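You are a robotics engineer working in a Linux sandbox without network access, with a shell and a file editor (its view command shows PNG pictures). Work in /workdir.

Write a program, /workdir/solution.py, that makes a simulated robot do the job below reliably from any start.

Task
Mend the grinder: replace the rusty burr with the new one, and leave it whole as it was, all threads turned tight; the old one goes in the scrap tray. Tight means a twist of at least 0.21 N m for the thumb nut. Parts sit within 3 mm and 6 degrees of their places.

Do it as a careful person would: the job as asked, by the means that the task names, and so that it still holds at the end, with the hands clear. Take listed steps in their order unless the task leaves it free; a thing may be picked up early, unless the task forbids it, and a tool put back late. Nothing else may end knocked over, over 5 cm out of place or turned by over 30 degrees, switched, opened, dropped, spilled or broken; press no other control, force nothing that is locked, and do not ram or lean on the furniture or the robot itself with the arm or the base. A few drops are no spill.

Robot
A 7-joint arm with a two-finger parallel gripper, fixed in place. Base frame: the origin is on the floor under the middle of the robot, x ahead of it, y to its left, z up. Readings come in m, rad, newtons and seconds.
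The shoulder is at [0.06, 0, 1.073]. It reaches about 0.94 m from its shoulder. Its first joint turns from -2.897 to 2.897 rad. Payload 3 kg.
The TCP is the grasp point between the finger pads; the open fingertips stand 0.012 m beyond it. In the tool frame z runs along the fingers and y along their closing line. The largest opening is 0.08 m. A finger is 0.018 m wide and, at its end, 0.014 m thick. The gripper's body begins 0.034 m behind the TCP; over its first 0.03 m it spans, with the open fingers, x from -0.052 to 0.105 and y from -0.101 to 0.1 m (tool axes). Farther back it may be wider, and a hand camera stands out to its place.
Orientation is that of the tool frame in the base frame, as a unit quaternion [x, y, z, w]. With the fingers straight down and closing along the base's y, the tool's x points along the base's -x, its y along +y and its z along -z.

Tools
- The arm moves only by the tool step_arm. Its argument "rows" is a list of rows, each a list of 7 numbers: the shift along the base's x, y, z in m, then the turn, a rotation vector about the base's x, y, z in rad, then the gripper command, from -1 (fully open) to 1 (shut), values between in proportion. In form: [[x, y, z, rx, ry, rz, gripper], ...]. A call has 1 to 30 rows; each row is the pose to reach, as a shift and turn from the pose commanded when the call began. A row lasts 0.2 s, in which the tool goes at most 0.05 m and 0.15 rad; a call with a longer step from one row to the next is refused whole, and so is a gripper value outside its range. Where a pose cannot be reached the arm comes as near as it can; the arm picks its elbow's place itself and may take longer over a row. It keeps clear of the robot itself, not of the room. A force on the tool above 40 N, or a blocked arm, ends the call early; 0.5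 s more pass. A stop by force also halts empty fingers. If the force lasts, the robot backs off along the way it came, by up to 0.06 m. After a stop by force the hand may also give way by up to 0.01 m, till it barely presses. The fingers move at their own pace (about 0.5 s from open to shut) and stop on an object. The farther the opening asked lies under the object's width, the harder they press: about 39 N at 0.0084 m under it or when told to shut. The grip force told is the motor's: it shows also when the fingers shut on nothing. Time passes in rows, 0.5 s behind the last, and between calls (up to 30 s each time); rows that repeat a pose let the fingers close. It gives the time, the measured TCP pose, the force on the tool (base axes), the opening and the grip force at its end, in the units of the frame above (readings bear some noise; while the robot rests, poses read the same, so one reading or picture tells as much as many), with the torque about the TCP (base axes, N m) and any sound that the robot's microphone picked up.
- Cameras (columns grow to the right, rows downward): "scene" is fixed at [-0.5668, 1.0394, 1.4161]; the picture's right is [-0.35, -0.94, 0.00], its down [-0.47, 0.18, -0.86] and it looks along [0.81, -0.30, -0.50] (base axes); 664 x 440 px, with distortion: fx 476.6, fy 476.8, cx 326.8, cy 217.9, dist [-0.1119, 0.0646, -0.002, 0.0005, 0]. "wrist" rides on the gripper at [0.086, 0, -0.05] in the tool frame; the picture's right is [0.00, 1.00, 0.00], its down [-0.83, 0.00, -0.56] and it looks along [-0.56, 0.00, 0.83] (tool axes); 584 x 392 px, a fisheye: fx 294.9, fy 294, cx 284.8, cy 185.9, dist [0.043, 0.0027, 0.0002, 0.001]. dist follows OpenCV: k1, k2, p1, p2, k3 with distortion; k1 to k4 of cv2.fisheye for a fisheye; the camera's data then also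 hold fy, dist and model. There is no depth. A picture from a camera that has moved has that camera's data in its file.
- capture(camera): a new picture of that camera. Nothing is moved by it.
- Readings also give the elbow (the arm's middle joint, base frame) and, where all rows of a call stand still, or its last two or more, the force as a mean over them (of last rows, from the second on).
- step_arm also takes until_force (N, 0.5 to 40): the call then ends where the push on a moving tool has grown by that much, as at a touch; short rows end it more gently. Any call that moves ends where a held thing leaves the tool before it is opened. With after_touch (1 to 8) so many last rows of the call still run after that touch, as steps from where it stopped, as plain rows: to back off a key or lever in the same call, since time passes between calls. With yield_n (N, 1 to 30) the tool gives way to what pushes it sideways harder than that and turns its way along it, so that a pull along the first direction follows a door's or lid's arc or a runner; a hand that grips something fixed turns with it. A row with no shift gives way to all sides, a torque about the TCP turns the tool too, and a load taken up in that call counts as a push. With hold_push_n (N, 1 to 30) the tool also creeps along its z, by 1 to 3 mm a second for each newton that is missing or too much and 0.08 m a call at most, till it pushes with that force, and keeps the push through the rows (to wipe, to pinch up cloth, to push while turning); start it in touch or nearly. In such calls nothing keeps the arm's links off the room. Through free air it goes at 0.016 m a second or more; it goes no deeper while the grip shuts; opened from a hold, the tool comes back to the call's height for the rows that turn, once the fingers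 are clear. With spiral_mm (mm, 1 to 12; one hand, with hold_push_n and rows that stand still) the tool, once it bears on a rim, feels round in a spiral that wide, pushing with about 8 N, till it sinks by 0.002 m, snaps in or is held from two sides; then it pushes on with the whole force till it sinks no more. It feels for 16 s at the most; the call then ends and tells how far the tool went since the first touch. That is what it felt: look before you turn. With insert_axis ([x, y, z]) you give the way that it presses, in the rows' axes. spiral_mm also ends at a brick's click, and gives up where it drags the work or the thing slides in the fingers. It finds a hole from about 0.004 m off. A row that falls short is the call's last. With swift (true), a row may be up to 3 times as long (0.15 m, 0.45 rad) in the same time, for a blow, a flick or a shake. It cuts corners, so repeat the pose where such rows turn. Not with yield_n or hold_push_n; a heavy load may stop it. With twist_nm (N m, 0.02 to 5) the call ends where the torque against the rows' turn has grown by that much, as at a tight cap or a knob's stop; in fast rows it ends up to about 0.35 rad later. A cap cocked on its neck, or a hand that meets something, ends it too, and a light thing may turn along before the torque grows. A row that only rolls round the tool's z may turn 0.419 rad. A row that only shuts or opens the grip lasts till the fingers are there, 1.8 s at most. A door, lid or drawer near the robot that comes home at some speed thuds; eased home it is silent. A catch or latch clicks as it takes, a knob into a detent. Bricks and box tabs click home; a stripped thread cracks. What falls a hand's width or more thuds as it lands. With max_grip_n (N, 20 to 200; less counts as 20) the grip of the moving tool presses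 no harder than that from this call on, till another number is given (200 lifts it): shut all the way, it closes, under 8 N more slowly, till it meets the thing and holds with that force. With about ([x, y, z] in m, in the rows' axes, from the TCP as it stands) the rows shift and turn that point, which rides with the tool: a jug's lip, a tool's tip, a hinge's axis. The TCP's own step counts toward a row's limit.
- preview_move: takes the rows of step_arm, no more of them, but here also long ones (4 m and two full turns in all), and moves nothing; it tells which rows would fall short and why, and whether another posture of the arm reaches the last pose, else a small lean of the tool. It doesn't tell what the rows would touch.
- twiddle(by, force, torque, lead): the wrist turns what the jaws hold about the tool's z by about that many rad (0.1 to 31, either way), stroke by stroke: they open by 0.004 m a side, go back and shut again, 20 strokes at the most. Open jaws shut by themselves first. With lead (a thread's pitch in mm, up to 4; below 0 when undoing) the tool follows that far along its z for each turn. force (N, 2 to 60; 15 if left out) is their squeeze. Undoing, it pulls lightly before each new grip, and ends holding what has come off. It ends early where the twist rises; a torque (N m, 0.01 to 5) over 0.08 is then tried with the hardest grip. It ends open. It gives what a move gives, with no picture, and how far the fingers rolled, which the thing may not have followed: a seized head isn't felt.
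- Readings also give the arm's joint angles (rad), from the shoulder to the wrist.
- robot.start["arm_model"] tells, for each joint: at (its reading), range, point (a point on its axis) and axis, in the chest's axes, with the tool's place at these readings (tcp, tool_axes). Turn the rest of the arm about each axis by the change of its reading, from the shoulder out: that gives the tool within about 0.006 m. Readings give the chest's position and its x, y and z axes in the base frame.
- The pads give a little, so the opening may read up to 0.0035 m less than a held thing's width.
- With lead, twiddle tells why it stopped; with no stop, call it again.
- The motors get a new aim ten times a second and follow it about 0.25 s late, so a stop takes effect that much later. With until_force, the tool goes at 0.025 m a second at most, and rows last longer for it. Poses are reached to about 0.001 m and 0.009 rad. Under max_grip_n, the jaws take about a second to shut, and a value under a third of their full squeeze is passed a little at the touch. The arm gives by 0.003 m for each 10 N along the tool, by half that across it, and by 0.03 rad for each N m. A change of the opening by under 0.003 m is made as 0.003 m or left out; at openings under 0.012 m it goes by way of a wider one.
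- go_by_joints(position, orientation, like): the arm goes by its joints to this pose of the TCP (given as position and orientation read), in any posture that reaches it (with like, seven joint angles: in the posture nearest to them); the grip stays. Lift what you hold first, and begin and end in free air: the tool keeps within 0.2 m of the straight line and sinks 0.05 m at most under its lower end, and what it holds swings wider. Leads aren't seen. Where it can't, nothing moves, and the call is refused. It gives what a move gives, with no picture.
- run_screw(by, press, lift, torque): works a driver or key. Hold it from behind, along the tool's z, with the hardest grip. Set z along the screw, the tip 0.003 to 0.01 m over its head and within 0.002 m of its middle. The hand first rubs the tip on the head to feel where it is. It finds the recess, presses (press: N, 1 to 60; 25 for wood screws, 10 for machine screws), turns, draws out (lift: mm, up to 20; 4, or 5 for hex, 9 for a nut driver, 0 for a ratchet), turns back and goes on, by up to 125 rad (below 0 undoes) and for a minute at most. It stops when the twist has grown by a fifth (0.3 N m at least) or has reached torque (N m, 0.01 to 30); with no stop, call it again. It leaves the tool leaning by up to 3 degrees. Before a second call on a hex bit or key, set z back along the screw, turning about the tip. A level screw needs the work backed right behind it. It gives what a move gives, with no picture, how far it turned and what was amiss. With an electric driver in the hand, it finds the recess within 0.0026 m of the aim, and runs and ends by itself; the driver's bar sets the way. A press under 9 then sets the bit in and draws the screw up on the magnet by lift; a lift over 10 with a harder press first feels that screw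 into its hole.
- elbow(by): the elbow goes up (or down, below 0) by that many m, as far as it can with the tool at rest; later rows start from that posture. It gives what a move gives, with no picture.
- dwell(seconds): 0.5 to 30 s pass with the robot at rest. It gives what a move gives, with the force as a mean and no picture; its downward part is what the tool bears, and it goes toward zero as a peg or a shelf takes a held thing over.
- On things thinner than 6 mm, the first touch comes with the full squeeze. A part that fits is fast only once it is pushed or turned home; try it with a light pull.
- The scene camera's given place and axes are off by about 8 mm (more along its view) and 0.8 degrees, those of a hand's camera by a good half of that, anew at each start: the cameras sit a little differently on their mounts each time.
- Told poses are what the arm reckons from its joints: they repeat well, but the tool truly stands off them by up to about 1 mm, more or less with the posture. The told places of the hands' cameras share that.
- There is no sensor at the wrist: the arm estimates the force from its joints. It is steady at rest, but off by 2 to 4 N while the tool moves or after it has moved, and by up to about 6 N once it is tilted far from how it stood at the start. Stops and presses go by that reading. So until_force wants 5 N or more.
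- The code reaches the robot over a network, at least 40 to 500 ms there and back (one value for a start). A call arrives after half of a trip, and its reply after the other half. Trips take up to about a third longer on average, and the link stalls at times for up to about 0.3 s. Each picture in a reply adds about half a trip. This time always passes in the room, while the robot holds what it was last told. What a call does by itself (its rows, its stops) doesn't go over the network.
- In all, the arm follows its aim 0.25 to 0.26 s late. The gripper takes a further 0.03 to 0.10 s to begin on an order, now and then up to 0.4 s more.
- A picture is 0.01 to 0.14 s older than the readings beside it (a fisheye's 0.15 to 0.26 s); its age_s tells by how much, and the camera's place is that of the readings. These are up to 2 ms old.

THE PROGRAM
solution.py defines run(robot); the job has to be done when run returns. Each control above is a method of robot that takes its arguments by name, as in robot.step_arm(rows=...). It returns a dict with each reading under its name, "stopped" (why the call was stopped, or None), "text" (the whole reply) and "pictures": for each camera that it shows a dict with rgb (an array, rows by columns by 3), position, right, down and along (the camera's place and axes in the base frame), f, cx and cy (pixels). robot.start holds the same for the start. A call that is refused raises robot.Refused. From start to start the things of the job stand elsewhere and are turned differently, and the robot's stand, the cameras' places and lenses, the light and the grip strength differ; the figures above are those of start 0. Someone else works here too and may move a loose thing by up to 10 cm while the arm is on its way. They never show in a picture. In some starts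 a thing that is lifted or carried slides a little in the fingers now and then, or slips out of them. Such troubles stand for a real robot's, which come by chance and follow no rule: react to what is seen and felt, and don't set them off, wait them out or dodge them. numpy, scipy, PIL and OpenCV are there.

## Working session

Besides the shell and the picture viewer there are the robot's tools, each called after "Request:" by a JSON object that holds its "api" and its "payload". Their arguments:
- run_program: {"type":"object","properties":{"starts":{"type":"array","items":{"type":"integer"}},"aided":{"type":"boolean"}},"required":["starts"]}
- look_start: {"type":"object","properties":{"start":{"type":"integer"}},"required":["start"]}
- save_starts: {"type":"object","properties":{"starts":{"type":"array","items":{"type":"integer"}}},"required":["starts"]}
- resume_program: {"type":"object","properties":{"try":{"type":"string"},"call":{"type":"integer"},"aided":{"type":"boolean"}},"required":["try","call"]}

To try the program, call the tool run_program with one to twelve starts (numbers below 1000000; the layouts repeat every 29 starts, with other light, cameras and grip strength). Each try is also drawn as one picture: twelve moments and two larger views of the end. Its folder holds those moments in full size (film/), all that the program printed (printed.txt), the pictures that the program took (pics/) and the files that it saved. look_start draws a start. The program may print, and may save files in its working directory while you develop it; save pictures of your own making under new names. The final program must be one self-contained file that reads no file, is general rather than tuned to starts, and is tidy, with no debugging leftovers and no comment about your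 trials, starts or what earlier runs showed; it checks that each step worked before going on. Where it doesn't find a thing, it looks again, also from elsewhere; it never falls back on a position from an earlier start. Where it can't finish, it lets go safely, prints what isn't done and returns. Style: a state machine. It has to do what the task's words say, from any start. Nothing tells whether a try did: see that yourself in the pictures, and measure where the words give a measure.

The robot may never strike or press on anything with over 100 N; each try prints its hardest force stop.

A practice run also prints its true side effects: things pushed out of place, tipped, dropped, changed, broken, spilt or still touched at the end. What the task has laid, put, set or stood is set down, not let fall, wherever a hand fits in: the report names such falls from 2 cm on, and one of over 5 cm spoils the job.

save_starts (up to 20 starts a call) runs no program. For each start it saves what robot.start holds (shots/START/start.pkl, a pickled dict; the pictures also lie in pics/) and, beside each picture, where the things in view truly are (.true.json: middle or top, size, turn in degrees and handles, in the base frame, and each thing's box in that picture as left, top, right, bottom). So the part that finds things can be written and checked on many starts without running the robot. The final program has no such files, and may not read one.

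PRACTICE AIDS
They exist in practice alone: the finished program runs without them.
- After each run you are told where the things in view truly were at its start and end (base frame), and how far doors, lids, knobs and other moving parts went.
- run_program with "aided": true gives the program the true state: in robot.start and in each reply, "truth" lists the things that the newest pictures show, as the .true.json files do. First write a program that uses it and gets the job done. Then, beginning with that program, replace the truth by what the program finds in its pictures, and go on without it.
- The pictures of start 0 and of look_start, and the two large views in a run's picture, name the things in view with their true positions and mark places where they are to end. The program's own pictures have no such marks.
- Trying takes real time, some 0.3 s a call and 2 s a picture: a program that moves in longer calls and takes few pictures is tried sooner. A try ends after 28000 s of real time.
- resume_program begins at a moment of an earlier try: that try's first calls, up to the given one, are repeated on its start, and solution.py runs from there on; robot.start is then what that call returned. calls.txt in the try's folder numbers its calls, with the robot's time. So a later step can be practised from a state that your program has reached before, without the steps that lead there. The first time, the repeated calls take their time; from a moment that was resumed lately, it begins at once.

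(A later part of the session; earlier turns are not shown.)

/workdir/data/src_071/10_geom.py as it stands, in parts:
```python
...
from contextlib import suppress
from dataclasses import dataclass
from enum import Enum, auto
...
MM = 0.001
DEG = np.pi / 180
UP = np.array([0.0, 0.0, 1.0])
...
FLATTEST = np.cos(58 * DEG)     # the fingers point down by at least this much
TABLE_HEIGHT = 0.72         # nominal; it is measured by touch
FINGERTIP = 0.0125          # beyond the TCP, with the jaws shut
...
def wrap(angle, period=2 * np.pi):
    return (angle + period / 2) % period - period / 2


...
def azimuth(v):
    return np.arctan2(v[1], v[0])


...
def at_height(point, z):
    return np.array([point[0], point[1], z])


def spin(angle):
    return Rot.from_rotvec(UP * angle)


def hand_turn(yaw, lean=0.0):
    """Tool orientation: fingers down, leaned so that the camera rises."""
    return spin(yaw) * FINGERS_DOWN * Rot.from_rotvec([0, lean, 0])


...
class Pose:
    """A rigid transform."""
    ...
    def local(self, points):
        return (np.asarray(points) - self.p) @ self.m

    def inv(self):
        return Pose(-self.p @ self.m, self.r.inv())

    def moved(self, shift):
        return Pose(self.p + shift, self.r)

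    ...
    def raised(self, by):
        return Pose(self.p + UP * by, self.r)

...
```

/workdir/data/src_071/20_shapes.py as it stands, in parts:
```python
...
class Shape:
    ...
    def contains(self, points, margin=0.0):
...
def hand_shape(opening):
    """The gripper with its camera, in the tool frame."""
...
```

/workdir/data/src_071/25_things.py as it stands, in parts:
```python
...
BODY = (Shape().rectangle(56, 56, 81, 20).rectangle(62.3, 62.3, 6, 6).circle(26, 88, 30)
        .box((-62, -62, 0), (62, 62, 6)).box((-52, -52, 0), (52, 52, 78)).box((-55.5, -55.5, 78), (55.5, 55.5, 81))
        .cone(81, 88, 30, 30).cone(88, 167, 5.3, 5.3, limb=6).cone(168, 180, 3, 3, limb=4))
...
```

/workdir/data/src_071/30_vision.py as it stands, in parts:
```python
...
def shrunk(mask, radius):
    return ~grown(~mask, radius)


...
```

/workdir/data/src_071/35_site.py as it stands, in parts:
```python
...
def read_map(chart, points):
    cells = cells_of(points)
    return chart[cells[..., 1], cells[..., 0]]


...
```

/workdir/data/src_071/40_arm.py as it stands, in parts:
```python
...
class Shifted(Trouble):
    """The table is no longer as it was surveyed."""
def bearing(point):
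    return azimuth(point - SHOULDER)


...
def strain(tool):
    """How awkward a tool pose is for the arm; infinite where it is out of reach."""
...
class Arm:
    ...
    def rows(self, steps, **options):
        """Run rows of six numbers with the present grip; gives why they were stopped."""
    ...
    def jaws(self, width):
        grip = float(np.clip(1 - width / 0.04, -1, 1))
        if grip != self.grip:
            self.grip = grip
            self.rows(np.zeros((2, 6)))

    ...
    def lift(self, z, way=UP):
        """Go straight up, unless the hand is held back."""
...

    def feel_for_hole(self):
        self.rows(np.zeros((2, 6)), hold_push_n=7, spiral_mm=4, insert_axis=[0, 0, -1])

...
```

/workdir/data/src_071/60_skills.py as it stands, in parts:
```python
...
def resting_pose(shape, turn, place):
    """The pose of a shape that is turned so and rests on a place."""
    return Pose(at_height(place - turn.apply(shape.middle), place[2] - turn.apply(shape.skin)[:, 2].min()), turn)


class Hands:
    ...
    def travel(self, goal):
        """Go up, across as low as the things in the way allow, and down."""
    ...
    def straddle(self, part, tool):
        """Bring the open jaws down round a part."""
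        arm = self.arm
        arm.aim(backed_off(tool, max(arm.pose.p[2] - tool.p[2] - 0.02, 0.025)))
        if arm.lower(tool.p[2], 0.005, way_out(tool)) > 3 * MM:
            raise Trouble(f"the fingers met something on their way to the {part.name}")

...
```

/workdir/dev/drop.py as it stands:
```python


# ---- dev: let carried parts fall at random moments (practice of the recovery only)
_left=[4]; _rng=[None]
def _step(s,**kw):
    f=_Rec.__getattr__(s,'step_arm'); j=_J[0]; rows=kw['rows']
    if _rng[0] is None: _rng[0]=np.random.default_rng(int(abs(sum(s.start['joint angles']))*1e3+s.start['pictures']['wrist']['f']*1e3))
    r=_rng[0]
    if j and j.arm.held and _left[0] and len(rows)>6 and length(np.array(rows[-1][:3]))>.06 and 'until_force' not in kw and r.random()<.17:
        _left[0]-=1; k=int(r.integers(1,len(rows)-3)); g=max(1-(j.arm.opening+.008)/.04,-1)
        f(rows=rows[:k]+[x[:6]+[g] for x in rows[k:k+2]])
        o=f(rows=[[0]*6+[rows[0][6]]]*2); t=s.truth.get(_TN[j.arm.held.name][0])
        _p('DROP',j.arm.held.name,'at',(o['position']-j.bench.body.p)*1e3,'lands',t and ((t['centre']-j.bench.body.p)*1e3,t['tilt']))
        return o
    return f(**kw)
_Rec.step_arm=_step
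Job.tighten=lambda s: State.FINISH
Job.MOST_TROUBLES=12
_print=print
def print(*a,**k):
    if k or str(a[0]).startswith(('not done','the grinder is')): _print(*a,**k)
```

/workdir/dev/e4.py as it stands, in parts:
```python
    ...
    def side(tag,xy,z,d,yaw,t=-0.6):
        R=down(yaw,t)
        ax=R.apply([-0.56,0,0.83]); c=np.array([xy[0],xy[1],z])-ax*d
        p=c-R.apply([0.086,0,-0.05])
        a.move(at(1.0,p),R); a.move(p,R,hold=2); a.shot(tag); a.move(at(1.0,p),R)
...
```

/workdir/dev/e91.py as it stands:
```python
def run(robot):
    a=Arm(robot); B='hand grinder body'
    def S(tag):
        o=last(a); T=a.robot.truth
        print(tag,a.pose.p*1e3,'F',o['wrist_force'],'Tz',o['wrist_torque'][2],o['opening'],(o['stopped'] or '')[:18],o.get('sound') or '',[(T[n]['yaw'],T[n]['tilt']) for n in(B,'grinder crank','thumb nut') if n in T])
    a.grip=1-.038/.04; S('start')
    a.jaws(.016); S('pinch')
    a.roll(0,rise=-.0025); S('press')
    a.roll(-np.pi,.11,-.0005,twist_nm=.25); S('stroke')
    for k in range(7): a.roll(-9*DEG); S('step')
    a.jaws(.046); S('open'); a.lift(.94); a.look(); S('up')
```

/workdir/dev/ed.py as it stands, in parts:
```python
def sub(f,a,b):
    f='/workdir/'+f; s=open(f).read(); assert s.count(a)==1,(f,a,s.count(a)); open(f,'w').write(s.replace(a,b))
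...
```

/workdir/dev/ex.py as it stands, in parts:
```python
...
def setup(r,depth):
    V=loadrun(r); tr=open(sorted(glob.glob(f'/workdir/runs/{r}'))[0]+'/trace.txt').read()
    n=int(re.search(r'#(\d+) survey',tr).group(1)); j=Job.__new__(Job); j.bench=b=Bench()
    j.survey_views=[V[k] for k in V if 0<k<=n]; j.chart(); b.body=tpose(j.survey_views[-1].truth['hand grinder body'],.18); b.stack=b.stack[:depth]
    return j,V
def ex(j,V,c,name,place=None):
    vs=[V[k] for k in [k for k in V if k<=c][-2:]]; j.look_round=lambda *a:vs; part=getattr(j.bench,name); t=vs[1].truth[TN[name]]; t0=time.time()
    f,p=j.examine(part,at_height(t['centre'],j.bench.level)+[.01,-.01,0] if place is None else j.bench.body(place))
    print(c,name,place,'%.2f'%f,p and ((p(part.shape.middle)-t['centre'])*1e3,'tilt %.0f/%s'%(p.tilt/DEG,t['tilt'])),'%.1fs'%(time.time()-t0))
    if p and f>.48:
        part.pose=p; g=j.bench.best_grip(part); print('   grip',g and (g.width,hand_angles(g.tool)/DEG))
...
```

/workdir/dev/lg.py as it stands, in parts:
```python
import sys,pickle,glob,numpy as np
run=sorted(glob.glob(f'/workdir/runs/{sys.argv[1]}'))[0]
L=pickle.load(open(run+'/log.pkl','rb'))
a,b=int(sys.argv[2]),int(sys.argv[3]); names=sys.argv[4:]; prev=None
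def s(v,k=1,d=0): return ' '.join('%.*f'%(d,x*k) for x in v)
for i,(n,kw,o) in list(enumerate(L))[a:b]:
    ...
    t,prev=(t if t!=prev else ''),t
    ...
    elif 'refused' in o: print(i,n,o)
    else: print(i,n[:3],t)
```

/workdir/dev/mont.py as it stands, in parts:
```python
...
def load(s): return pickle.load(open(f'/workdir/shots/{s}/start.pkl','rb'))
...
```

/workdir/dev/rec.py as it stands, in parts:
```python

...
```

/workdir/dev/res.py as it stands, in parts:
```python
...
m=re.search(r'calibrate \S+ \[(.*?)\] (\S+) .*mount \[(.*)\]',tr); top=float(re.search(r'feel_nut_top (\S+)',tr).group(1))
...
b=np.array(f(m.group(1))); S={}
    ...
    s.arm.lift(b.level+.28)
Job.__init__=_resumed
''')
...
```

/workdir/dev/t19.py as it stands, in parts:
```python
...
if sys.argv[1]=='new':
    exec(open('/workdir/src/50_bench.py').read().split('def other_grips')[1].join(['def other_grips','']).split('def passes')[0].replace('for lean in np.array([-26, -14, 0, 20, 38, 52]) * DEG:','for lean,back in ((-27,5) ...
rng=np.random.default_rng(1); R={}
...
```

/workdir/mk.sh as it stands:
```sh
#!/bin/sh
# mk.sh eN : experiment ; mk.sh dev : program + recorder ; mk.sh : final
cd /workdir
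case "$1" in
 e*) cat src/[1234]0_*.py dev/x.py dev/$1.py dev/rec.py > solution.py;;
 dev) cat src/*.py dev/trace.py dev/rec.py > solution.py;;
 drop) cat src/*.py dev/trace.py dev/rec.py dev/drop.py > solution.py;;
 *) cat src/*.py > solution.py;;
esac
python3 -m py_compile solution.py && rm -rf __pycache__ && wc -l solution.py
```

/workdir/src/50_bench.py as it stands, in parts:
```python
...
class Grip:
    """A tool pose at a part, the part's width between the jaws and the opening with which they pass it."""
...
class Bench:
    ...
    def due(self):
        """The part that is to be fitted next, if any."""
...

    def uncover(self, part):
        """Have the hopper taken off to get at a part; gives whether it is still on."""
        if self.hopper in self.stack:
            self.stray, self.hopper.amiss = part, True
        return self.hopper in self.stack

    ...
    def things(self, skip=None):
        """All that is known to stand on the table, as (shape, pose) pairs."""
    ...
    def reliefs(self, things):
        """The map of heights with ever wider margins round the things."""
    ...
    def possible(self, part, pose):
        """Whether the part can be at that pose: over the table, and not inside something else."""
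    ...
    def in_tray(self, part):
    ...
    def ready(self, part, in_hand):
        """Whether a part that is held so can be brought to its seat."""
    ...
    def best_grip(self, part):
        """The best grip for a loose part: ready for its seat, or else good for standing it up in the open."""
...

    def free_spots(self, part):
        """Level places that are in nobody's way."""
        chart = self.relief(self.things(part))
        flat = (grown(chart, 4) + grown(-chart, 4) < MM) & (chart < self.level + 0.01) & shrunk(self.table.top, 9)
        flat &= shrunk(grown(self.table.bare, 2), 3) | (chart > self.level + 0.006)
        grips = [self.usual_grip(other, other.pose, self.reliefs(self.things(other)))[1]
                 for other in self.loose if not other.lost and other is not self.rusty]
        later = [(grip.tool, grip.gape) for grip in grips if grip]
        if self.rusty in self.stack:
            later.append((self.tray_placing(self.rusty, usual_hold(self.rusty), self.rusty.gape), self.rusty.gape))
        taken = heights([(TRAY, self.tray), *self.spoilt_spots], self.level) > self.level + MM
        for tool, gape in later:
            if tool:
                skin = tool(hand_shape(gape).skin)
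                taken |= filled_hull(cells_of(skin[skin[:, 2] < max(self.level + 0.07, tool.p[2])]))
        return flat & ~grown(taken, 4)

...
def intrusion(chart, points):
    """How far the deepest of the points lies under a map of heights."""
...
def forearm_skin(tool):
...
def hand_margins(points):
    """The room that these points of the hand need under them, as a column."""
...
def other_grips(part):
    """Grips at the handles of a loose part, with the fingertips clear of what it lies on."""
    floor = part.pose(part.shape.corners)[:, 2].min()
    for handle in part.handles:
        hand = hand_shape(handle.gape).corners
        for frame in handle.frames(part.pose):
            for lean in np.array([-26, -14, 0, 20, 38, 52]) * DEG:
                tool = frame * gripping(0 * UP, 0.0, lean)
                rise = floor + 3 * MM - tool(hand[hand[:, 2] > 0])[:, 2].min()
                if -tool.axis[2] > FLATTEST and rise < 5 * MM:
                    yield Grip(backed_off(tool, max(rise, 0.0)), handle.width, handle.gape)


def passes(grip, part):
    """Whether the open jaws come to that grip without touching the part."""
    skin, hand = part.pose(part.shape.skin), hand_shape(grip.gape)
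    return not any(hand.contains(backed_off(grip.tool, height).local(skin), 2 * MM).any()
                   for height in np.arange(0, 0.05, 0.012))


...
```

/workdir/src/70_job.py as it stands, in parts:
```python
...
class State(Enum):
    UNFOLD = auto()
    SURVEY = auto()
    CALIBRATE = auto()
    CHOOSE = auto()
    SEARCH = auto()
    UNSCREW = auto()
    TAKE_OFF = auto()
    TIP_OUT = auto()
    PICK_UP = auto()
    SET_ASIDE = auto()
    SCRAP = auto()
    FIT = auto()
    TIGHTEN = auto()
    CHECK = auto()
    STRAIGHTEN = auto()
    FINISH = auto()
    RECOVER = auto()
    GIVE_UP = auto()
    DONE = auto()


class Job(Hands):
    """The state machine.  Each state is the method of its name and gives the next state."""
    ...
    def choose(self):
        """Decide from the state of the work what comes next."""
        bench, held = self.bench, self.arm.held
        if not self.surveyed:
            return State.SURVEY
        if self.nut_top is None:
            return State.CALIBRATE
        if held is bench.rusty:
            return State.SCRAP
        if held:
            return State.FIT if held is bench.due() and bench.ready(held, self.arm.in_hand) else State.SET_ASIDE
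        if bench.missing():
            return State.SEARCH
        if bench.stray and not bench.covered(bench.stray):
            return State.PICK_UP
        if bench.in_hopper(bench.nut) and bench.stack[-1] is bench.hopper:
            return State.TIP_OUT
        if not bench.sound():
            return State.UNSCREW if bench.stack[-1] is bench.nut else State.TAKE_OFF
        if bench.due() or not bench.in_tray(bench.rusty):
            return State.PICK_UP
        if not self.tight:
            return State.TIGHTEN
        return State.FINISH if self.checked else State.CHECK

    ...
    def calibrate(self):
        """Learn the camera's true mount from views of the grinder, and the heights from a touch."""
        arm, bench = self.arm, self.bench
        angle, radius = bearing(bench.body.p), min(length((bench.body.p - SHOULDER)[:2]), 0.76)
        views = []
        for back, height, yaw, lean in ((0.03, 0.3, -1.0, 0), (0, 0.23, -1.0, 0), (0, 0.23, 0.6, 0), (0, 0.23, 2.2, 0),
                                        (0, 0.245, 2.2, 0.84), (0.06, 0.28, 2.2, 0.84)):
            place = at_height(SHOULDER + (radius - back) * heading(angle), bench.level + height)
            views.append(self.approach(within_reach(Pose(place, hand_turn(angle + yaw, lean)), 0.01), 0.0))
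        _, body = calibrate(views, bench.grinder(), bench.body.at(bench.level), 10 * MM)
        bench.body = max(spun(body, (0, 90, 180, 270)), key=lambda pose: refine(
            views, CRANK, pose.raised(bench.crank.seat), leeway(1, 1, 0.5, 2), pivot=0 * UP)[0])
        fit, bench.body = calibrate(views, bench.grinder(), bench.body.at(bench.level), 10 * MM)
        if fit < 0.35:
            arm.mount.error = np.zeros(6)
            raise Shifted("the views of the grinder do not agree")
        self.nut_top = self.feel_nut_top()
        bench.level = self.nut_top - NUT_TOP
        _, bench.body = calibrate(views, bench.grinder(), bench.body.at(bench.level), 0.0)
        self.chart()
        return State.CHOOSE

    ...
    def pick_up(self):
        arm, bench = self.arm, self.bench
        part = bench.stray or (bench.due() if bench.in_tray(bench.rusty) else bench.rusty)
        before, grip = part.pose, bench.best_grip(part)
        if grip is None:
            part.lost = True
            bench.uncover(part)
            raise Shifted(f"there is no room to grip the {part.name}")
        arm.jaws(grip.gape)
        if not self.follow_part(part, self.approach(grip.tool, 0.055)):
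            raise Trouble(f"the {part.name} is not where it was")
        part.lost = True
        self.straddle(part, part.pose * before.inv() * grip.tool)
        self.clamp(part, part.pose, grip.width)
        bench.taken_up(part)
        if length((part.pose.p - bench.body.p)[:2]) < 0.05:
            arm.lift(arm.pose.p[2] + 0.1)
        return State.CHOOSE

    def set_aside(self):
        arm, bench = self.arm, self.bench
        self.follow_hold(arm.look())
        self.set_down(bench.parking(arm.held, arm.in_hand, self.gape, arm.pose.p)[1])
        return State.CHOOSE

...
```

View /workdir/view/m.jpg

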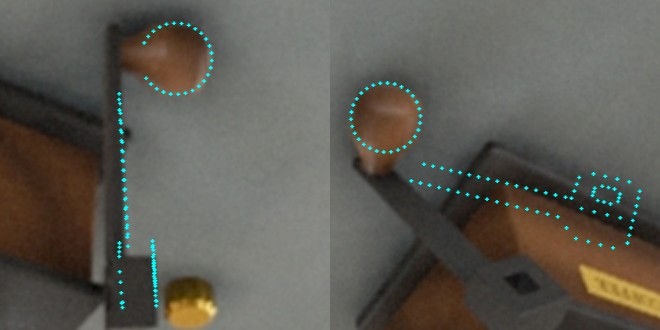

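```bash
cd /workdir && cat > dev/t20.py <<'E'
exec(open('/workdir/dev/ex.py').read())
rng=np.random.default_rng(1)
for r in sys.argv[1:]:
    j,V=setup(r,0); b=j.bench
    for n in ('nut','burr'):
        p=getattr(b,n)
        for k in range(14):
            tl=rng.choice([0,90,180]); turn=Rot.from_euler('ZY',[rng.uniform(0,360),tl],degrees=True); side=b.body*Pose(r=spin(rng.integers(4)*np.pi/2))
            q=resting_pose(p.shape,turn,np.array([.1,rng.uniform(-.05,.05),0])); q=q.moved([.063+rng.uniform(0,.012)-q(p.shape.skin)[:,0].min(),0,0])
            p.pose=side*q; p.lost=False; b.loose=[p]
            if b.best_grip(p): continue
            R=b.reliefs(b.things(p)); o=[]
            for g in other_grips(p):
                if strain(g.tool)==np.inf: continue
                sk=hand_shape(g.gape).skin; h=g.tool(sk)-UP*hand_margins(sk); d=read_map(R[0],h)-h[:,2]
                ex_=BODY.contains(b.body.local(g.tool(sk)),2*MM).sum()
                o.append((ex_,(d>0).sum(),sk[d.argmax()].round(3)*1e3,'lean %.0f'%(np.arcsin(g.tool.m[2,0])/DEG),'fore %.0f'%(-1e3*intrusion(R[-1],forearm_skin(g.tool)))))
            print(r[-3:],n,tl,'side %.0f'%(wrap(side.yaw-bearing(b.body.p))/DEG),(q(p.shape.middle)*1e3)[:2].round(),'ax %.0f'%(q.yaw/DEG%180) if tl==90 else '',*(min(o,key=lambda x:x[:2]) if o else ['unreachable']))
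E
(timeout 560 python3 dev/t20.py 072_start168 072_start163 > /tmp/a0 & timeout 560 python3 dev/t20.py 072_start161 072_start158 >/tmp/a1; wait); cat /tmp/a0 /tmp/a1 | tr -s ' '
```

```text
168 nut 90 side 31 [81. 25.] ax 14 0 4 [10. 30. 12.] lean 38 fore 105
168 nut 90 side 31 [89. 11.] ax 108 4 4 [112. 0. -50.] lean 20 fore 41
168 nut 90 side -149 [75. -4.] ax 5 0 2 [-10. -38. 12.] lean -26 fore 44
168 nut 90 side 31 [82. 9.] ax 117 2 8 [-3. 33. 12.] lean 52 fore 47
168 burr 90 side 121 [81. 9.] ax 156 0 2 [ 10. -38. 12.] lean 38 fore 124
168 burr 90 side 31 [94. 33.] ax 143 3 11 [-3. 39. 12.] lean 38 fore 102
168 burr 90 side -149 [ 89. -12.] ax 45 2 9 [-3. 38. 12.] lean 52 fore 116
168 burr 90 side 31 [88. 37.] ax 161 1 17 [-13. 84. -35.] lean -26 fore 45
163 nut 0 side 40 [81. 23.] 0 1 [10. 30. 12.] lean 38 fore 90
163 nut 90 side -50 [ 85. -19.] ax 124 1 8 [-22. -84. -35.] lean -26 fore 41
163 burr 90 side -50 [ 84. -47.] ax 45 0 2 [-10. -39. 12.] lean 38 fore 92
163 burr 90 side 40 [87. 3.] ax 108 6 5 [112. 7. -50.] lean 20 fore 34
163 burr 90 side -140 [89. 17.] ax 76 0 1 [-22. 75. -35.] lean -26 fore 37
161 nut 180 side 171 [80. 4.] 2 7 [ 3. -38. 12.] lean 38 fore 110
161 nut 90 side 81 [82. 9.] ax 117 2 11 [ 3. 33. 12.] lean 38 fore 91
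161 nut 90 side 171 [82. 1.] ax 3 5 10 [-45. -16. -55.] lean -14 fore 139
161 burr 90 side 171 [ 85. -28.] ax 111 30 58 [-10. -38. 12.] lean 52 fore 136
161 burr 90 side 171 [81. 9.] ax 156 0 1 [ 10. -38. 12.] lean 38 fore 111
161 burr 90 side -99 [ 89. -12.] ax 45 2 20 [-3. 38. 12.] lean 52 fore 113
161 burr 0 side 171 [80. 4.] 0 1 [-10. 38. 12.] lean -26 fore 28
161 burr 180 side 171 [ 78. -24.] 0 4 [ 3. -38. 12.] lean 52 fore 162
158 nut 180 side -25 [78. 20.] 262 336 [ 45. 7. -105.] lean -26 fore 0
158 nut 0 side -25 [82. 16.] 381 471 [-53. 8. -63.] lean 38 fore -9
158 nut 0 side 65 [81. 23.] 15 42 [-10. 30. 12.] lean 52 fore 32
158 nut 0 side -25 [ 79. -39.] 207 275 [ 45. 7. -105.] lean -26 fore 8
158 nut 90 side -25 [ 85. -19.] ax 124 257 341 [ 30. 49. -87.] lean -26 fore 0
158 nut 180 side 65 [82. 19.] 12 28 [-10. 38. 12.] lean 38 fore 57
158 nut 180 side 65 [ 86. -20.] 177 235 [-10. 30. 12.] lean 52 fore 27
158 nut 180 side -25 [ 85. -38.] 201 262 [ 44. 14. -114.] lean -26 fore 3
158 nut 90 side -25 [82. 13.] ax 171 369 446 [-30. 22. -96.] lean 38 fore -13
158 nut 90 side 65 [ 89. -10.] ax 111 288 323 [ 22. -75. -52.] lean -14 fore 47
158 burr 180 side 65 [ 84. -12.] 89 139 [-10. 31. 12.] lean 52 fore 26
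158 burr 90 side 65 [ 91. -29.] ax 158 149 204 [-10. 39. 12.] lean 52 fore 17
158 burr 90 side -115 [80. 50.] ax 108 276 344 [ 4. -93. -35.] lean 38 fore 48
158 burr 90 side -25 [ 84. -47.] ax 45 188 245 [ -22. -102. -35.] lean 20 fore 13
158 burr 90 side -25 [ 82. -37.] ax 175 196 256 [ 41. 21. -114.] lean -26 fore 11
158 burr 0 side 65 [85. 29.] 8 33 [-10. 38. 12.] lean 52 fore 36
158 burr 90 side 65 [87. 3.] ax 108 266 343 [-10. 31. 12.] lean 52 fore 46
158 burr 90 side -115 [89. 17.] ax 76 0 1 [-22. 75. -35.] lean -26 fore 99
```

```bash
cd /workdir && python3 - <<'E'
import pickle
L=pickle.load(open('runs/072_start168/log.pkl','rb'))
for i,(n,kw,o) in enumerate(L):
    s=o.get('stopped') or ''
    if s and 'grew' not in s and 'grown' not in s and 'left the' not in s and 'until_force' not in kw: print(i,s[:100],o['wrist_force'],o['position'],o['opening'],len(kw.get('rows',[])))
E
python3 dev/res.py 072_start168 408 "thumb nut" > /dev/null
```

```text
765 stopped in row 2: the force on the tool passed its limit at 40 N (the readings are from after the st [-0.7, 0.6, -1.7] [0.48, 0.5408, 0.7415] 0.0437 2
1089 stopped in row 2: it sank and bears again, or is held from two sides; the commanded pose is now the  [-0.1, -1.0, 0.8] [0.2441, 0.5793, 0.8888] 0.0219 2
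1303 stopped in row 2: it sank and bears again, or is held from two sides; the commanded pose is now the  [-1.8, 0.6, 1.4] [0.2432, 0.5803, 0.8888] 0.0219 2
```

Request:
{"api": "resume_program", "payload": {"try": "072_start168", "call": 408, "aided": true}}

```text
start 168: the program ran to its end; ended at 3265 s after 1431 calls; force stops 0; side effects: none; picture: runs/073_start168/film.png
truly, at the start (base frame, m): hand grinder body middle [0.245, 0.576, 0.81], turned -77.0 degrees; new burr middle [0.478, 0.514, 0.743], turned -9.0 degrees; ring burr middle [0.245, 0.576, 0.82], turned -77.0 degrees; bean hopper middle [0.245, 0.576, 0.852], turned -77.0 degrees; grinder crank middle [0.255, 0.534, 0.895], turned -77.0 degrees; thumb nut middle [0.245, 0.576, 0.898], turned -77.0 degrees; rusty burr middle [0.245, 0.576, 0.819], turned -77.0 degrees; mill scrap top [0.064, 0.71, 0.724], turned -68.0 degrees
truly, at the end (base frame, m): hand grinder body middle [0.244, 0.576, 0.81], turned -76.0 degrees; new burr middle [0.244, 0.576, 0.819], turned 139.0 degrees; ring burr middle [0.245, 0.576, 0.82], turned -75.0 degrees; bean hopper middle [0.245, 0.576, 0.852], turned -75.0 degrees; grinder crank middle [0.092, 0.548, 0.739], turned -45.0 degrees; thumb nut middle [0.164, 0.566, 0.729], turned -43.0 degrees; rusty burr middle [0.062, 0.711, 0.739], turned -14.0 degrees; mill scrap top [0.064, 0.71, 0.724], turned -68.0 degrees
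pick_up: there is no room to grip the thumb nut
pick_up: there is no room to grip the thumb nut
pick_up: there is no room to grip the thumb nut
pick_up: there is no room to grip the thumb nut
pick_up: there is no room to grip the thumb nut
pick_up: there is no room to grip the thumb nut
pick_up: there is no room to grip the thumb nut
pick_up: there is no room to grip the thumb nut
pick_up: there is no room to grip the thumb nut
pick_up: there is no room to grip the thumb nut
pick_up: there is no room to grip the thumb nut
pick_up: there is no room to grip the thumb nut
pick_up: there is no room to grip the thumb nut
pick_up: there is no room to grip the thumb nut
pick_up: there is no room to grip the thumb nut
pick_up: there is no room to grip the thumb nut
pick_up: there is no room to grip the thumb nut
pick_up: there is no room to grip the thumb nut
pick_up: there is no room to grip the thumb nut
pick_up: there is no room to grip the thumb nut
pick_up: there is no room to grip the thumb nut
pick_up: there is no room to grip the thumb nut
pick_up: there is no room to grip the thumb nut
pick_up: there is no room to grip the thumb nut
pick_up: there is no room to grip the thumb nut
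pick_up: there is no room to grip the thumb nut
pick_up: there is no room to grip the thumb nut
pick_up: there is no room to grip the thumb nut
pick_up: there is no room to grip the thumb nut
pick_up: there is no room to grip the thumb nut
pick_up: there is no room to grip the thumb nut
not done: fit the hopper, fit the crank, fit the thumb nut, tighten the thumb nut
```

```bash
cd /workdir; grep -v "follow_body\|regain\|lower" runs/073_start168/trace.txt | tr -s ' ' | cut -c1-90 | head -16; python3 dev/lg.py 072_start168 761 768 hopper | cut -c1-150; grep -n "^#7[5-7]" runs/072_start168/trace.txt | tr -s ' ' | cut -c1-130
```

```text
#3 unfold == done t 766
#19 survey 0.79 [244.6 575.8 720.6] -75.9 | err [ 0.6 -0.2 0.6] 0.1
#26 examine thumb nut 0.67 [164.2 566.7 729.6] tilt 0.0 | err [0.2 0.7 0.6] tilt 0
#26 search == done t 799
#26 pick_up TROUBLE there is no room to grip the thumb nut 0.67
#27 recover == done t 806
#43 survey 0.76 [244.9 576. 720.6] -76.9 | err [ 0.9 -0. 0.6] -0.9
#55 take_off == done t 848
#56 follow_hold crank 0.59 off [-0.4 2. -0.1] lean 3.1 3.0 | err [-0.4 2.4 0.5] tilt 1 dya
#56 parking crank cost 1.8
#63 follow_part crank True 0.54 [ 92.1 548.9 739.3] tilt 0.6 | err [0.1 0.9 0.3] tilt 0 dy
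#63 set_aside == done t 864
#72 take_off == done t 881
#75 follow_hold hopper 0.60 off [-0.3 0.4 -0.1] lean -0.5 0.6 | err [-0.1 -0. 1.3] tilt 0 
#85 inspect_seat hopper True 0.83 amiss False [245.2 576.1 853. ] tilt 0.2 | err [0.2 0.1 
#85 fit == done t 901
761   n27 [235.4 -36.1 -147.2|2 1 -15|11] > 479.6 542.0 781.3 F -0 -0 -0 Tz 0.02 op 21.9   <244 576 852 y-76 t0>
762   n4 [0.2 -0.7 -17.7|0 -0 -0|11] > 479.7 541.2 763.6 F -1 0 0 Tz 0.09 op 21.9   
763  until=7 n14 [-0.0 -0.0 -26.0|0 0 0|11] > 480.0 541.0 741.5 F -1 -1 -1 Tz 0.12 op 21.9 stopped in row 14: the force on the tool changed by as much
764  until=7 n7 [-0.0 -0.0 -3.9|0 0 0|11] > 480.1 540.8 741.4 F -1 -1 0 Tz 0.1 op 21.9 stopped in row 6: the force on the tool changed by as much a  
765   n2 [0.0 0.0 0.0|0 0 0|44] > 480.0 540.8 741.5 F -1 1 -2 Tz 0.13 op 43.7 stopped in row 2: the force on the tool passed its limit at   
766  until=11 n6 [0.0 0.0 59.1|0 0 0|44] > 480.4 540.9 800.9 F -1 0 -2 Tz 0.03 op 43.7   
767   n2 [0.0 0.0 0.0|0 0 0|80] > 480.4 540.9 800.9 F -1 0 -2 Tz 0.03 op 79.9   
218:#753 follow_body 0.72 [244.7 576.3 720.6] -75.4 | err [0.7 0.3 0.6] 0.6
219:#759 follow_body 0.77 [244.6 576.2 720.6] -74.9 | err [0.6 0.2 0.6] 1.1
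220:#759 take_off == done t 1464
221:#760 follow_hold crank 0.61 off [ 0.4 -1. 2.7] lean 6.8 1.2 | err [0.6 0.3 0.6] tilt 2 dyaw 0.3
222:#760 parking crank cost 2.0
223:#764 lower 3.8 [480.1 540.8 741.4]
224:#766 set_aside == done t 1482
225:#773 examine crank 0.62 [480.2 496.5 747.6] tilt 0.0 | err [ 0.2 -0.5 0.6] tilt 0 dyaw -0.9
226:#773 search == done t 1494
```

```bash
cd /workdir && cat > /tmp/e.py <<'E'
import sys; sys.path.insert(0,'/workdir/dev')
from ed import sub
sub('src/70_job.py','''            return State.FIT if held is bench.due() and bench.ready(held, self.arm.in_hand) else State.SET_ASIDE
''','''            wanted = held is bench.due() and not bench.stray
            return State.FIT if wanted and bench.ready(held, self.arm.in_hand) else State.SET_ASIDE
''')
sub('dev/res.py','Job.__init__=_resumed','Job.__init__=_resumed; Job.MOST_TROUBLES=6')
E
python3 /tmp/e.py; rm -rf dev/__pycache__; python3 dev/res.py 072_start168 408 "thumb nut" > /dev/null
```

```text
(no output)
```

Request:
{"api": "resume_program", "payload": {"try": "072_start168", "call": 408, "aided": true}}

```text
start 168: the program ran to its end; ended at 1218 s after 233 calls; force stops 0; side effects: none; picture: runs/074_start168/film.png
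truly, at the start (base frame, m): hand grinder body middle [0.245, 0.576, 0.81], turned -77.0 degrees; new burr middle [0.478, 0.514, 0.743], turned -9.0 degrees; ring burr middle [0.245, 0.576, 0.82], turned -77.0 degrees; bean hopper middle [0.245, 0.576, 0.852], turned -77.0 degrees; grinder crank middle [0.255, 0.534, 0.895], turned -77.0 degrees; thumb nut middle [0.245, 0.576, 0.898], turned -77.0 degrees; rusty burr middle [0.245, 0.576, 0.819], turned -77.0 degrees; mill scrap top [0.064, 0.71, 0.724], turned -68.0 degrees
truly, at the end (base frame, m): hand grinder body middle [0.244, 0.576, 0.81], turned -76.0 degrees; new burr middle [0.244, 0.576, 0.819], turned 139.0 degrees; ring burr middle [0.244, 0.576, 0.82], turned -77.0 degrees; bean hopper middle [0.22, 0.741, 0.744], turned -68.0 degrees; grinder crank middle [0.49, 0.469, 0.747], turned -45.0 degrees; thumb nut middle [0.164, 0.566, 0.729], turned -43.0 degrees; rusty burr middle [0.062, 0.711, 0.739], turned -14.0 degrees; mill scrap top [0.064, 0.71, 0.724], turned -68.0 degrees
pick_up: there is no room to grip the thumb nut
pick_up: there is no room to grip the thumb nut
pick_up: there is no room to grip the thumb nut
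pick_up: there is no room to grip the thumb nut
pick_up: there is no room to grip the thumb nut
pick_up: there is no room to grip the thumb nut
pick_up: there is no room to grip the thumb nut
not done: fit the hopper, fit the crank, fit the thumb nut, tighten the thumb nut
```

```bash
cd /workdir && cat > /tmp/e.py <<'E'
import sys; sys.path.insert(0,'/workdir/dev')
from ed import sub
sub('src/10_geom.py','from dataclasses import dataclass','from dataclasses import dataclass, replace')
f='src/50_bench.py'
sub(f,'''    def free_spots(self, part):''','''    def can_slide(self, part, shift, chart):
        """Whether a loose part can slide by that much, to a place where it can be gripped."""
        path = [part.pose.moved(shift * share) for share in np.linspace(0.2, 1, 5)]
        middles = np.array([pose(part.shape.middle) for pose in path])
        floor = part.pose(part.shape.corners)[:, 2].min()
        return (read_map(chart, middles).max() - 4 * MM < floor < self.level + 0.014
                and read_map(shrunk(self.table.top, 10), middles[-1])
                and all(self.possible(part, pose) for pose in path)
                and self.best_grip(replace(part, pose=path[-1])) is not None)

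    def nudging(self, part):
        """The best way to push a part into the open, as (tool pose, shift); None if there is none."""
        reliefs, best = self.reliefs(self.things(part)), (np.inf, None)
        for distance in (0.045, 0.08, 0.12):
            for way in map(heading, self.body.yaw + np.arange(16) * np.pi / 8):
                if 40 * distance > best[0] or not self.can_slide(part, way * (distance - 6 * MM), reliefs[1]):
                    continue
                for tool in pushers(part, way):
                    cost = 40 * distance + self.cost(tool, 0.0, reliefs)
                    if cost < best[0] and passes(Grip(tool, 0.0, 0.0), part) and all(
                            self.cost(tool.moved(way * far), 0.0, reliefs) < np.inf
                            for far in np.arange(distance, 0, -0.012)):
                        best = cost, (tool, way * distance)
        return best[1]

    def free_spots(self, part):''')
sub(f,'''def passes(grip, part):''','''def pushers(part, way):
    """Tool poses with the shut fingertips just behind a loose part that is to go that way."""
    skin, hand = part.pose(part.shape.skin), hand_shape(0.0).corners
    middle = part.pose(part.shape.middle)
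    rear = at_height(middle + way * (((skin - middle) @ way).min() - 6 * MM), skin[:, 2].min() + 8 * MM)
    for yaw in azimuth(way) + np.arange(16) * np.pi / 8:
        for lean in LEANS:
            tips = hand_turn(yaw, lean).apply(hand[hand[:, 2] > 0])
            front = tips[tips @ way > (tips @ way).max() - 3 * MM].mean(0)
            for aside in (0, -4 * MM, 4 * MM):
                yield Pose(rear + aside * np.cross(UP, way) - at_height(front, tips[:, 2].min()), hand_turn(yaw, lean))


def passes(grip, part):''')
sub(f,'for lean in np.array([-26, -14, 0, 20, 38, 52]) * DEG:','for lean in LEANS:')
sub('src/10_geom.py','TABLE_HEIGHT =','LEANS = np.array([-26, -14, 0, 20, 38, 52]) * DEG   # of the hand, tried at a part that lies awkwardly\nTABLE_HEIGHT =')
sub(f,'''    def uncover(self, part):''','''    def wanted(self):
        """The loose part that is to be picked up next."""
        return self.stray or (self.due() if self.in_tray(self.rusty) else self.rusty)

    def uncover(self, part):''')
sub('src/40_arm.py','''    def feel_for_hole(self):''','''    def push(self, shift):
        """Go slowly by that much, unless the hand meets something heavy."""
        self.rows([[*shift * share, 0, 0, 0] for share in np.linspace(0.05, 1, 20)], until_force=9)

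    def feel_for_hole(self):''')
f='src/70_job.py'
sub(f,'''    SET_ASIDE = auto()''','''    NUDGE = auto()
    SET_ASIDE = auto()''')
sub(f,'''            wanted = held is bench.due() and not bench.stray
            return State.FIT if wanted and bench.ready(held, self.arm.in_hand) else State.SET_ASIDE
''','''            due = held is bench.due() and not bench.stray
            return State.FIT if due and bench.ready(held, self.arm.in_hand) else State.SET_ASIDE
''')
sub(f,'''        arm, bench = self.arm, self.bench
        part = bench.stray or (bench.due() if bench.in_tray(bench.rusty) else bench.rusty)
''','''        arm, bench, part = self.arm, self.bench, self.bench.wanted()
''')
sub(f,'''            part.lost = True
            bench.uncover(part)
            raise Shifted(f"there is no room to grip the {part.name}")
''','''            return State.NUDGE
''')
sub(f,'''    def set_aside(self):''','''    def nudge(self):
        """With the shut fingers, push a part that cannot be gripped to where it can."""
        arm, bench, part = self.arm, self.bench, self.bench.wanted()
        part.lost = True
        tool, shift = bench.nudging(part) or (None, None)
        if tool is None:
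            bench.uncover(part)
            raise Shifted(f"there is no room to grip the {part.name}")
        arm.jaws(0.0)
        self.travel(tool.raised(0.055))
        self.straddle(part, tool)
        arm.push(shift)
        part.pose = part.pose.moved(at_height(arm.pose.p - tool.p, 0.0))
        bench.mishaps.append(tool)
        arm.lift(tool.p[2] + 0.055)
        return State.CHOOSE

    def set_aside(self):''')
E
python3 /tmp/e.py; rm -rf dev/__pycache__; awk 'length>120' src/*
python3 - <<'E'
s=open('/workdir/dev/t20.py').read(); i=s.index("            R=b.reliefs")
open('/workdir/dev/t21.py','w').write(s[:i].replace('range(14)','range(7)')+'''            p.lost=True; t0=time.time(); g=b.nudging(p)
            print(r[-3:],n,tl,'side %.0f'%(wrap(side.yaw-bearing(b.body.p))/DEG),(q(p.shape.middle)*1e3)[:2].round(),g and '%s lean %.0f'%((side.r.inv().apply(g[1])*1e3)[:2].round(),np.arcsin(g[0].m[2,0])/DEG),'%.0fs'%(time.time()-t0),flush=True)
''')
E
(timeout 560 python3 dev/t21.py 072_start168 072_start163 > /tmp/a0 2>&1 & timeout 560 python3 dev/t21.py 072_start161 072_start158 >/tmp/a1 2>&1; wait); cat /tmp/a0 /tmp/a1 | tr -s ' '; python3 dev/res.py 072_start168 408 "thumb nut" > /dev/null
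```

```text
168 nut 90 side 31 [81. 25.] [ -0. -45.] lean 38 2s
168 burr 90 side 31 [91. 11.] [ -0. -45.] lean 20 2s
168 burr 90 side 31 [87. 9.] [ -0. -80.] lean 38 3s
163 nut 90 side 130 [76. 9.] [-0. 80.] lean 38 6s
163 nut 90 side 40 [88. 33.] [ -0. -45.] lean 20 2s
163 burr 90 side -140 [ 89. -12.] [ -0. -45.] lean -26 2s
163 burr 90 side 40 [88. 37.] [ -0. -45.] lean 20 2s
161 nut 180 side 171 [80. 4.] [ -0. -45.] lean 52 6s
161 burr 90 side 81 [87. 9.] [ 0. 45.] lean 38 2s
161 burr 90 side 171 [88. 1.] [ 0. 80.] lean 52 4s
158 nut 90 side -25 [81. 15.] None 1s
158 nut 90 side 155 [76. 9.] [ -0. -80.] lean 52 6s
158 nut 90 side 65 [88. 33.] None 3s
158 nut 0 side 65 [79. 27.] None 4s
158 burr 0 side -25 [80. 19.] None 2s
158 burr 90 side -25 [ 84. -24.] None 1s
158 burr 90 side -115 [ 89. -12.] [ -0. -45.] lean -26 1s
158 burr 90 side 65 [88. 37.] None 3s
```

Request:
{"api": "resume_program", "payload": {"try": "072_start168", "call": 408, "aided": true}}

```text
start 168: the program ran to its end; ended at 1543 s after 430 calls; force stops 0; side effects: none; picture: runs/075_start168/film.png
truly, at the start (base frame, m): hand grinder body middle [0.245, 0.576, 0.81], turned -77.0 degrees; new burr middle [0.478, 0.514, 0.743], turned -9.0 degrees; ring burr middle [0.245, 0.576, 0.82], turned -77.0 degrees; bean hopper middle [0.245, 0.576, 0.852], turned -77.0 degrees; grinder crank middle [0.255, 0.534, 0.895], turned -77.0 degrees; thumb nut middle [0.245, 0.576, 0.898], turned -77.0 degrees; rusty burr middle [0.245, 0.576, 0.819], turned -77.0 degrees; mill scrap top [0.064, 0.71, 0.724], turned -68.0 degrees
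truly, at the end (base frame, m): hand grinder body middle [0.245, 0.576, 0.81], turned -76.0 degrees; new burr middle [0.245, 0.576, 0.819], turned 140.0 degrees; ring burr middle [0.244, 0.577, 0.82], turned -75.0 degrees; bean hopper middle [0.244, 0.577, 0.852], turned -74.0 degrees; grinder crank middle [0.255, 0.535, 0.895], turned -76.0 degrees; thumb nut middle [0.245, 0.576, 0.898], turned -154.0 degrees; rusty burr middle [0.062, 0.711, 0.739], turned -14.0 degrees; mill scrap top [0.064, 0.71, 0.724], turned -68.0 degrees
nudge: there is no room to grip the thumb nut
pick_up: the hopper is not where it was
the thumb nut is tight at 0.47 N m
the thumb nut is tight at 0.43 N m
the grinder is mended, and the rusty burr is in the scrap tray
```

```bash
cd /workdir && cp -r src data/src_075; grep "thumb\|nudge" runs/075_start168/trace.txt | tr -s ' ' | cut -c1-90 | head -8; python3 dev/res.py 072_start163 373 "crank" > /dev/null
```

```text
#26 examine thumb nut 0.70 [164.3 566.8 729.6] tilt 0.0 | err [0.3 0.8 0.6] tilt 0
#26 best_grip thumb nut w 27 angles [ 13.4 -50.2 194.9]
#26 best_grip thumb nut w 27 angles [ 3.6 -13.5 14.9]
#26 best_grip thumb nut w 27 angles [ 3.6 -13.5 14.9]
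#26 best_grip thumb nut w 27 angles [ 36.7 -36.8 224.9]
#26 best_grip thumb nut w 27 angles [ 36.7 -36.8 224.9]
#26 best_grip thumb nut w 27 angles [ 25.9 -45.1 209.9]
#26 best_grip thumb nut w 27 angles [ -0.1 -52. 179.9]
```

Request:
{"api": "resume_program", "payload": {"try": "072_start163", "call": 373, "aided": true}}

```text
start 163: the program ran to its end; ended at 1522 s after 246 calls; force stops 0; side effects: none; picture: runs/076_start163/film.png
truly, at the start (base frame, m): hand grinder body middle [0.347, 0.56, 0.81], turned -77.0 degrees; new burr middle [0.339, 0.393, 0.735], turned 114.0 degrees; ring burr middle [0.347, 0.56, 0.82], turned -77.0 degrees; bean hopper middle [0.347, 0.56, 0.852], turned -77.0 degrees; grinder crank middle [0.357, 0.518, 0.895], turned -77.0 degrees; thumb nut middle [0.347, 0.56, 0.898], turned -77.0 degrees; mill scrap top [0.186, 0.724, 0.724], turned -82.0 degrees
truly, at the end (base frame, m): hand grinder body middle [0.347, 0.561, 0.81], turned -78.0 degrees; new burr middle [0.346, 0.561, 0.819], turned -78.0 degrees; ring burr middle [0.346, 0.561, 0.82], turned -76.0 degrees; bean hopper middle [0.347, 0.561, 0.852], turned 103.0 degrees; grinder crank middle [0.355, 0.519, 0.895], turned -79.0 degrees; thumb nut middle [0.347, 0.561, 0.898], turned -19.0 degrees; rusty burr middle [0.182, 0.723, 0.739], turned -22.0 degrees; mill scrap top [0.186, 0.724, 0.724], turned -82.0 degrees
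pick_up: the crank is not where it was
the thumb nut is tight at 0.48 N m
the grinder is mended, and the rusty burr is in the scrap tray
```

```bash
cd /workdir && cat mk.sh && ./mk.sh && wc -l solution.py && awk 'length>120' solution.py | wc -l && grep -n "truth\|pickle\|open(\|imwrite\|trace\|debug" solution.py | head -20; python3 -c "import ast;ast.parse(open('solution.py').read())"; diff -r src data/src_075 && echo same
```

```text
#!/bin/sh
# mk.sh eN : experiment ; mk.sh dev : program + recorder ; mk.sh : final
cd /workdir
case "$1" in
 e*) cat src/[1234]0_*.py dev/x.py dev/$1.py dev/rec.py > solution.py;;
 dev) cat src/*.py dev/trace.py dev/rec.py > solution.py;;
 drop) cat src/*.py dev/trace.py dev/rec.py dev/drop.py > solution.py;;
 *) cat src/*.py > solution.py;;
esac
python3 -m py_compile solution.py && rm -rf __pycache__ && wc -l solution.py
2091 solution.py
2091 solution.py
0
same
```

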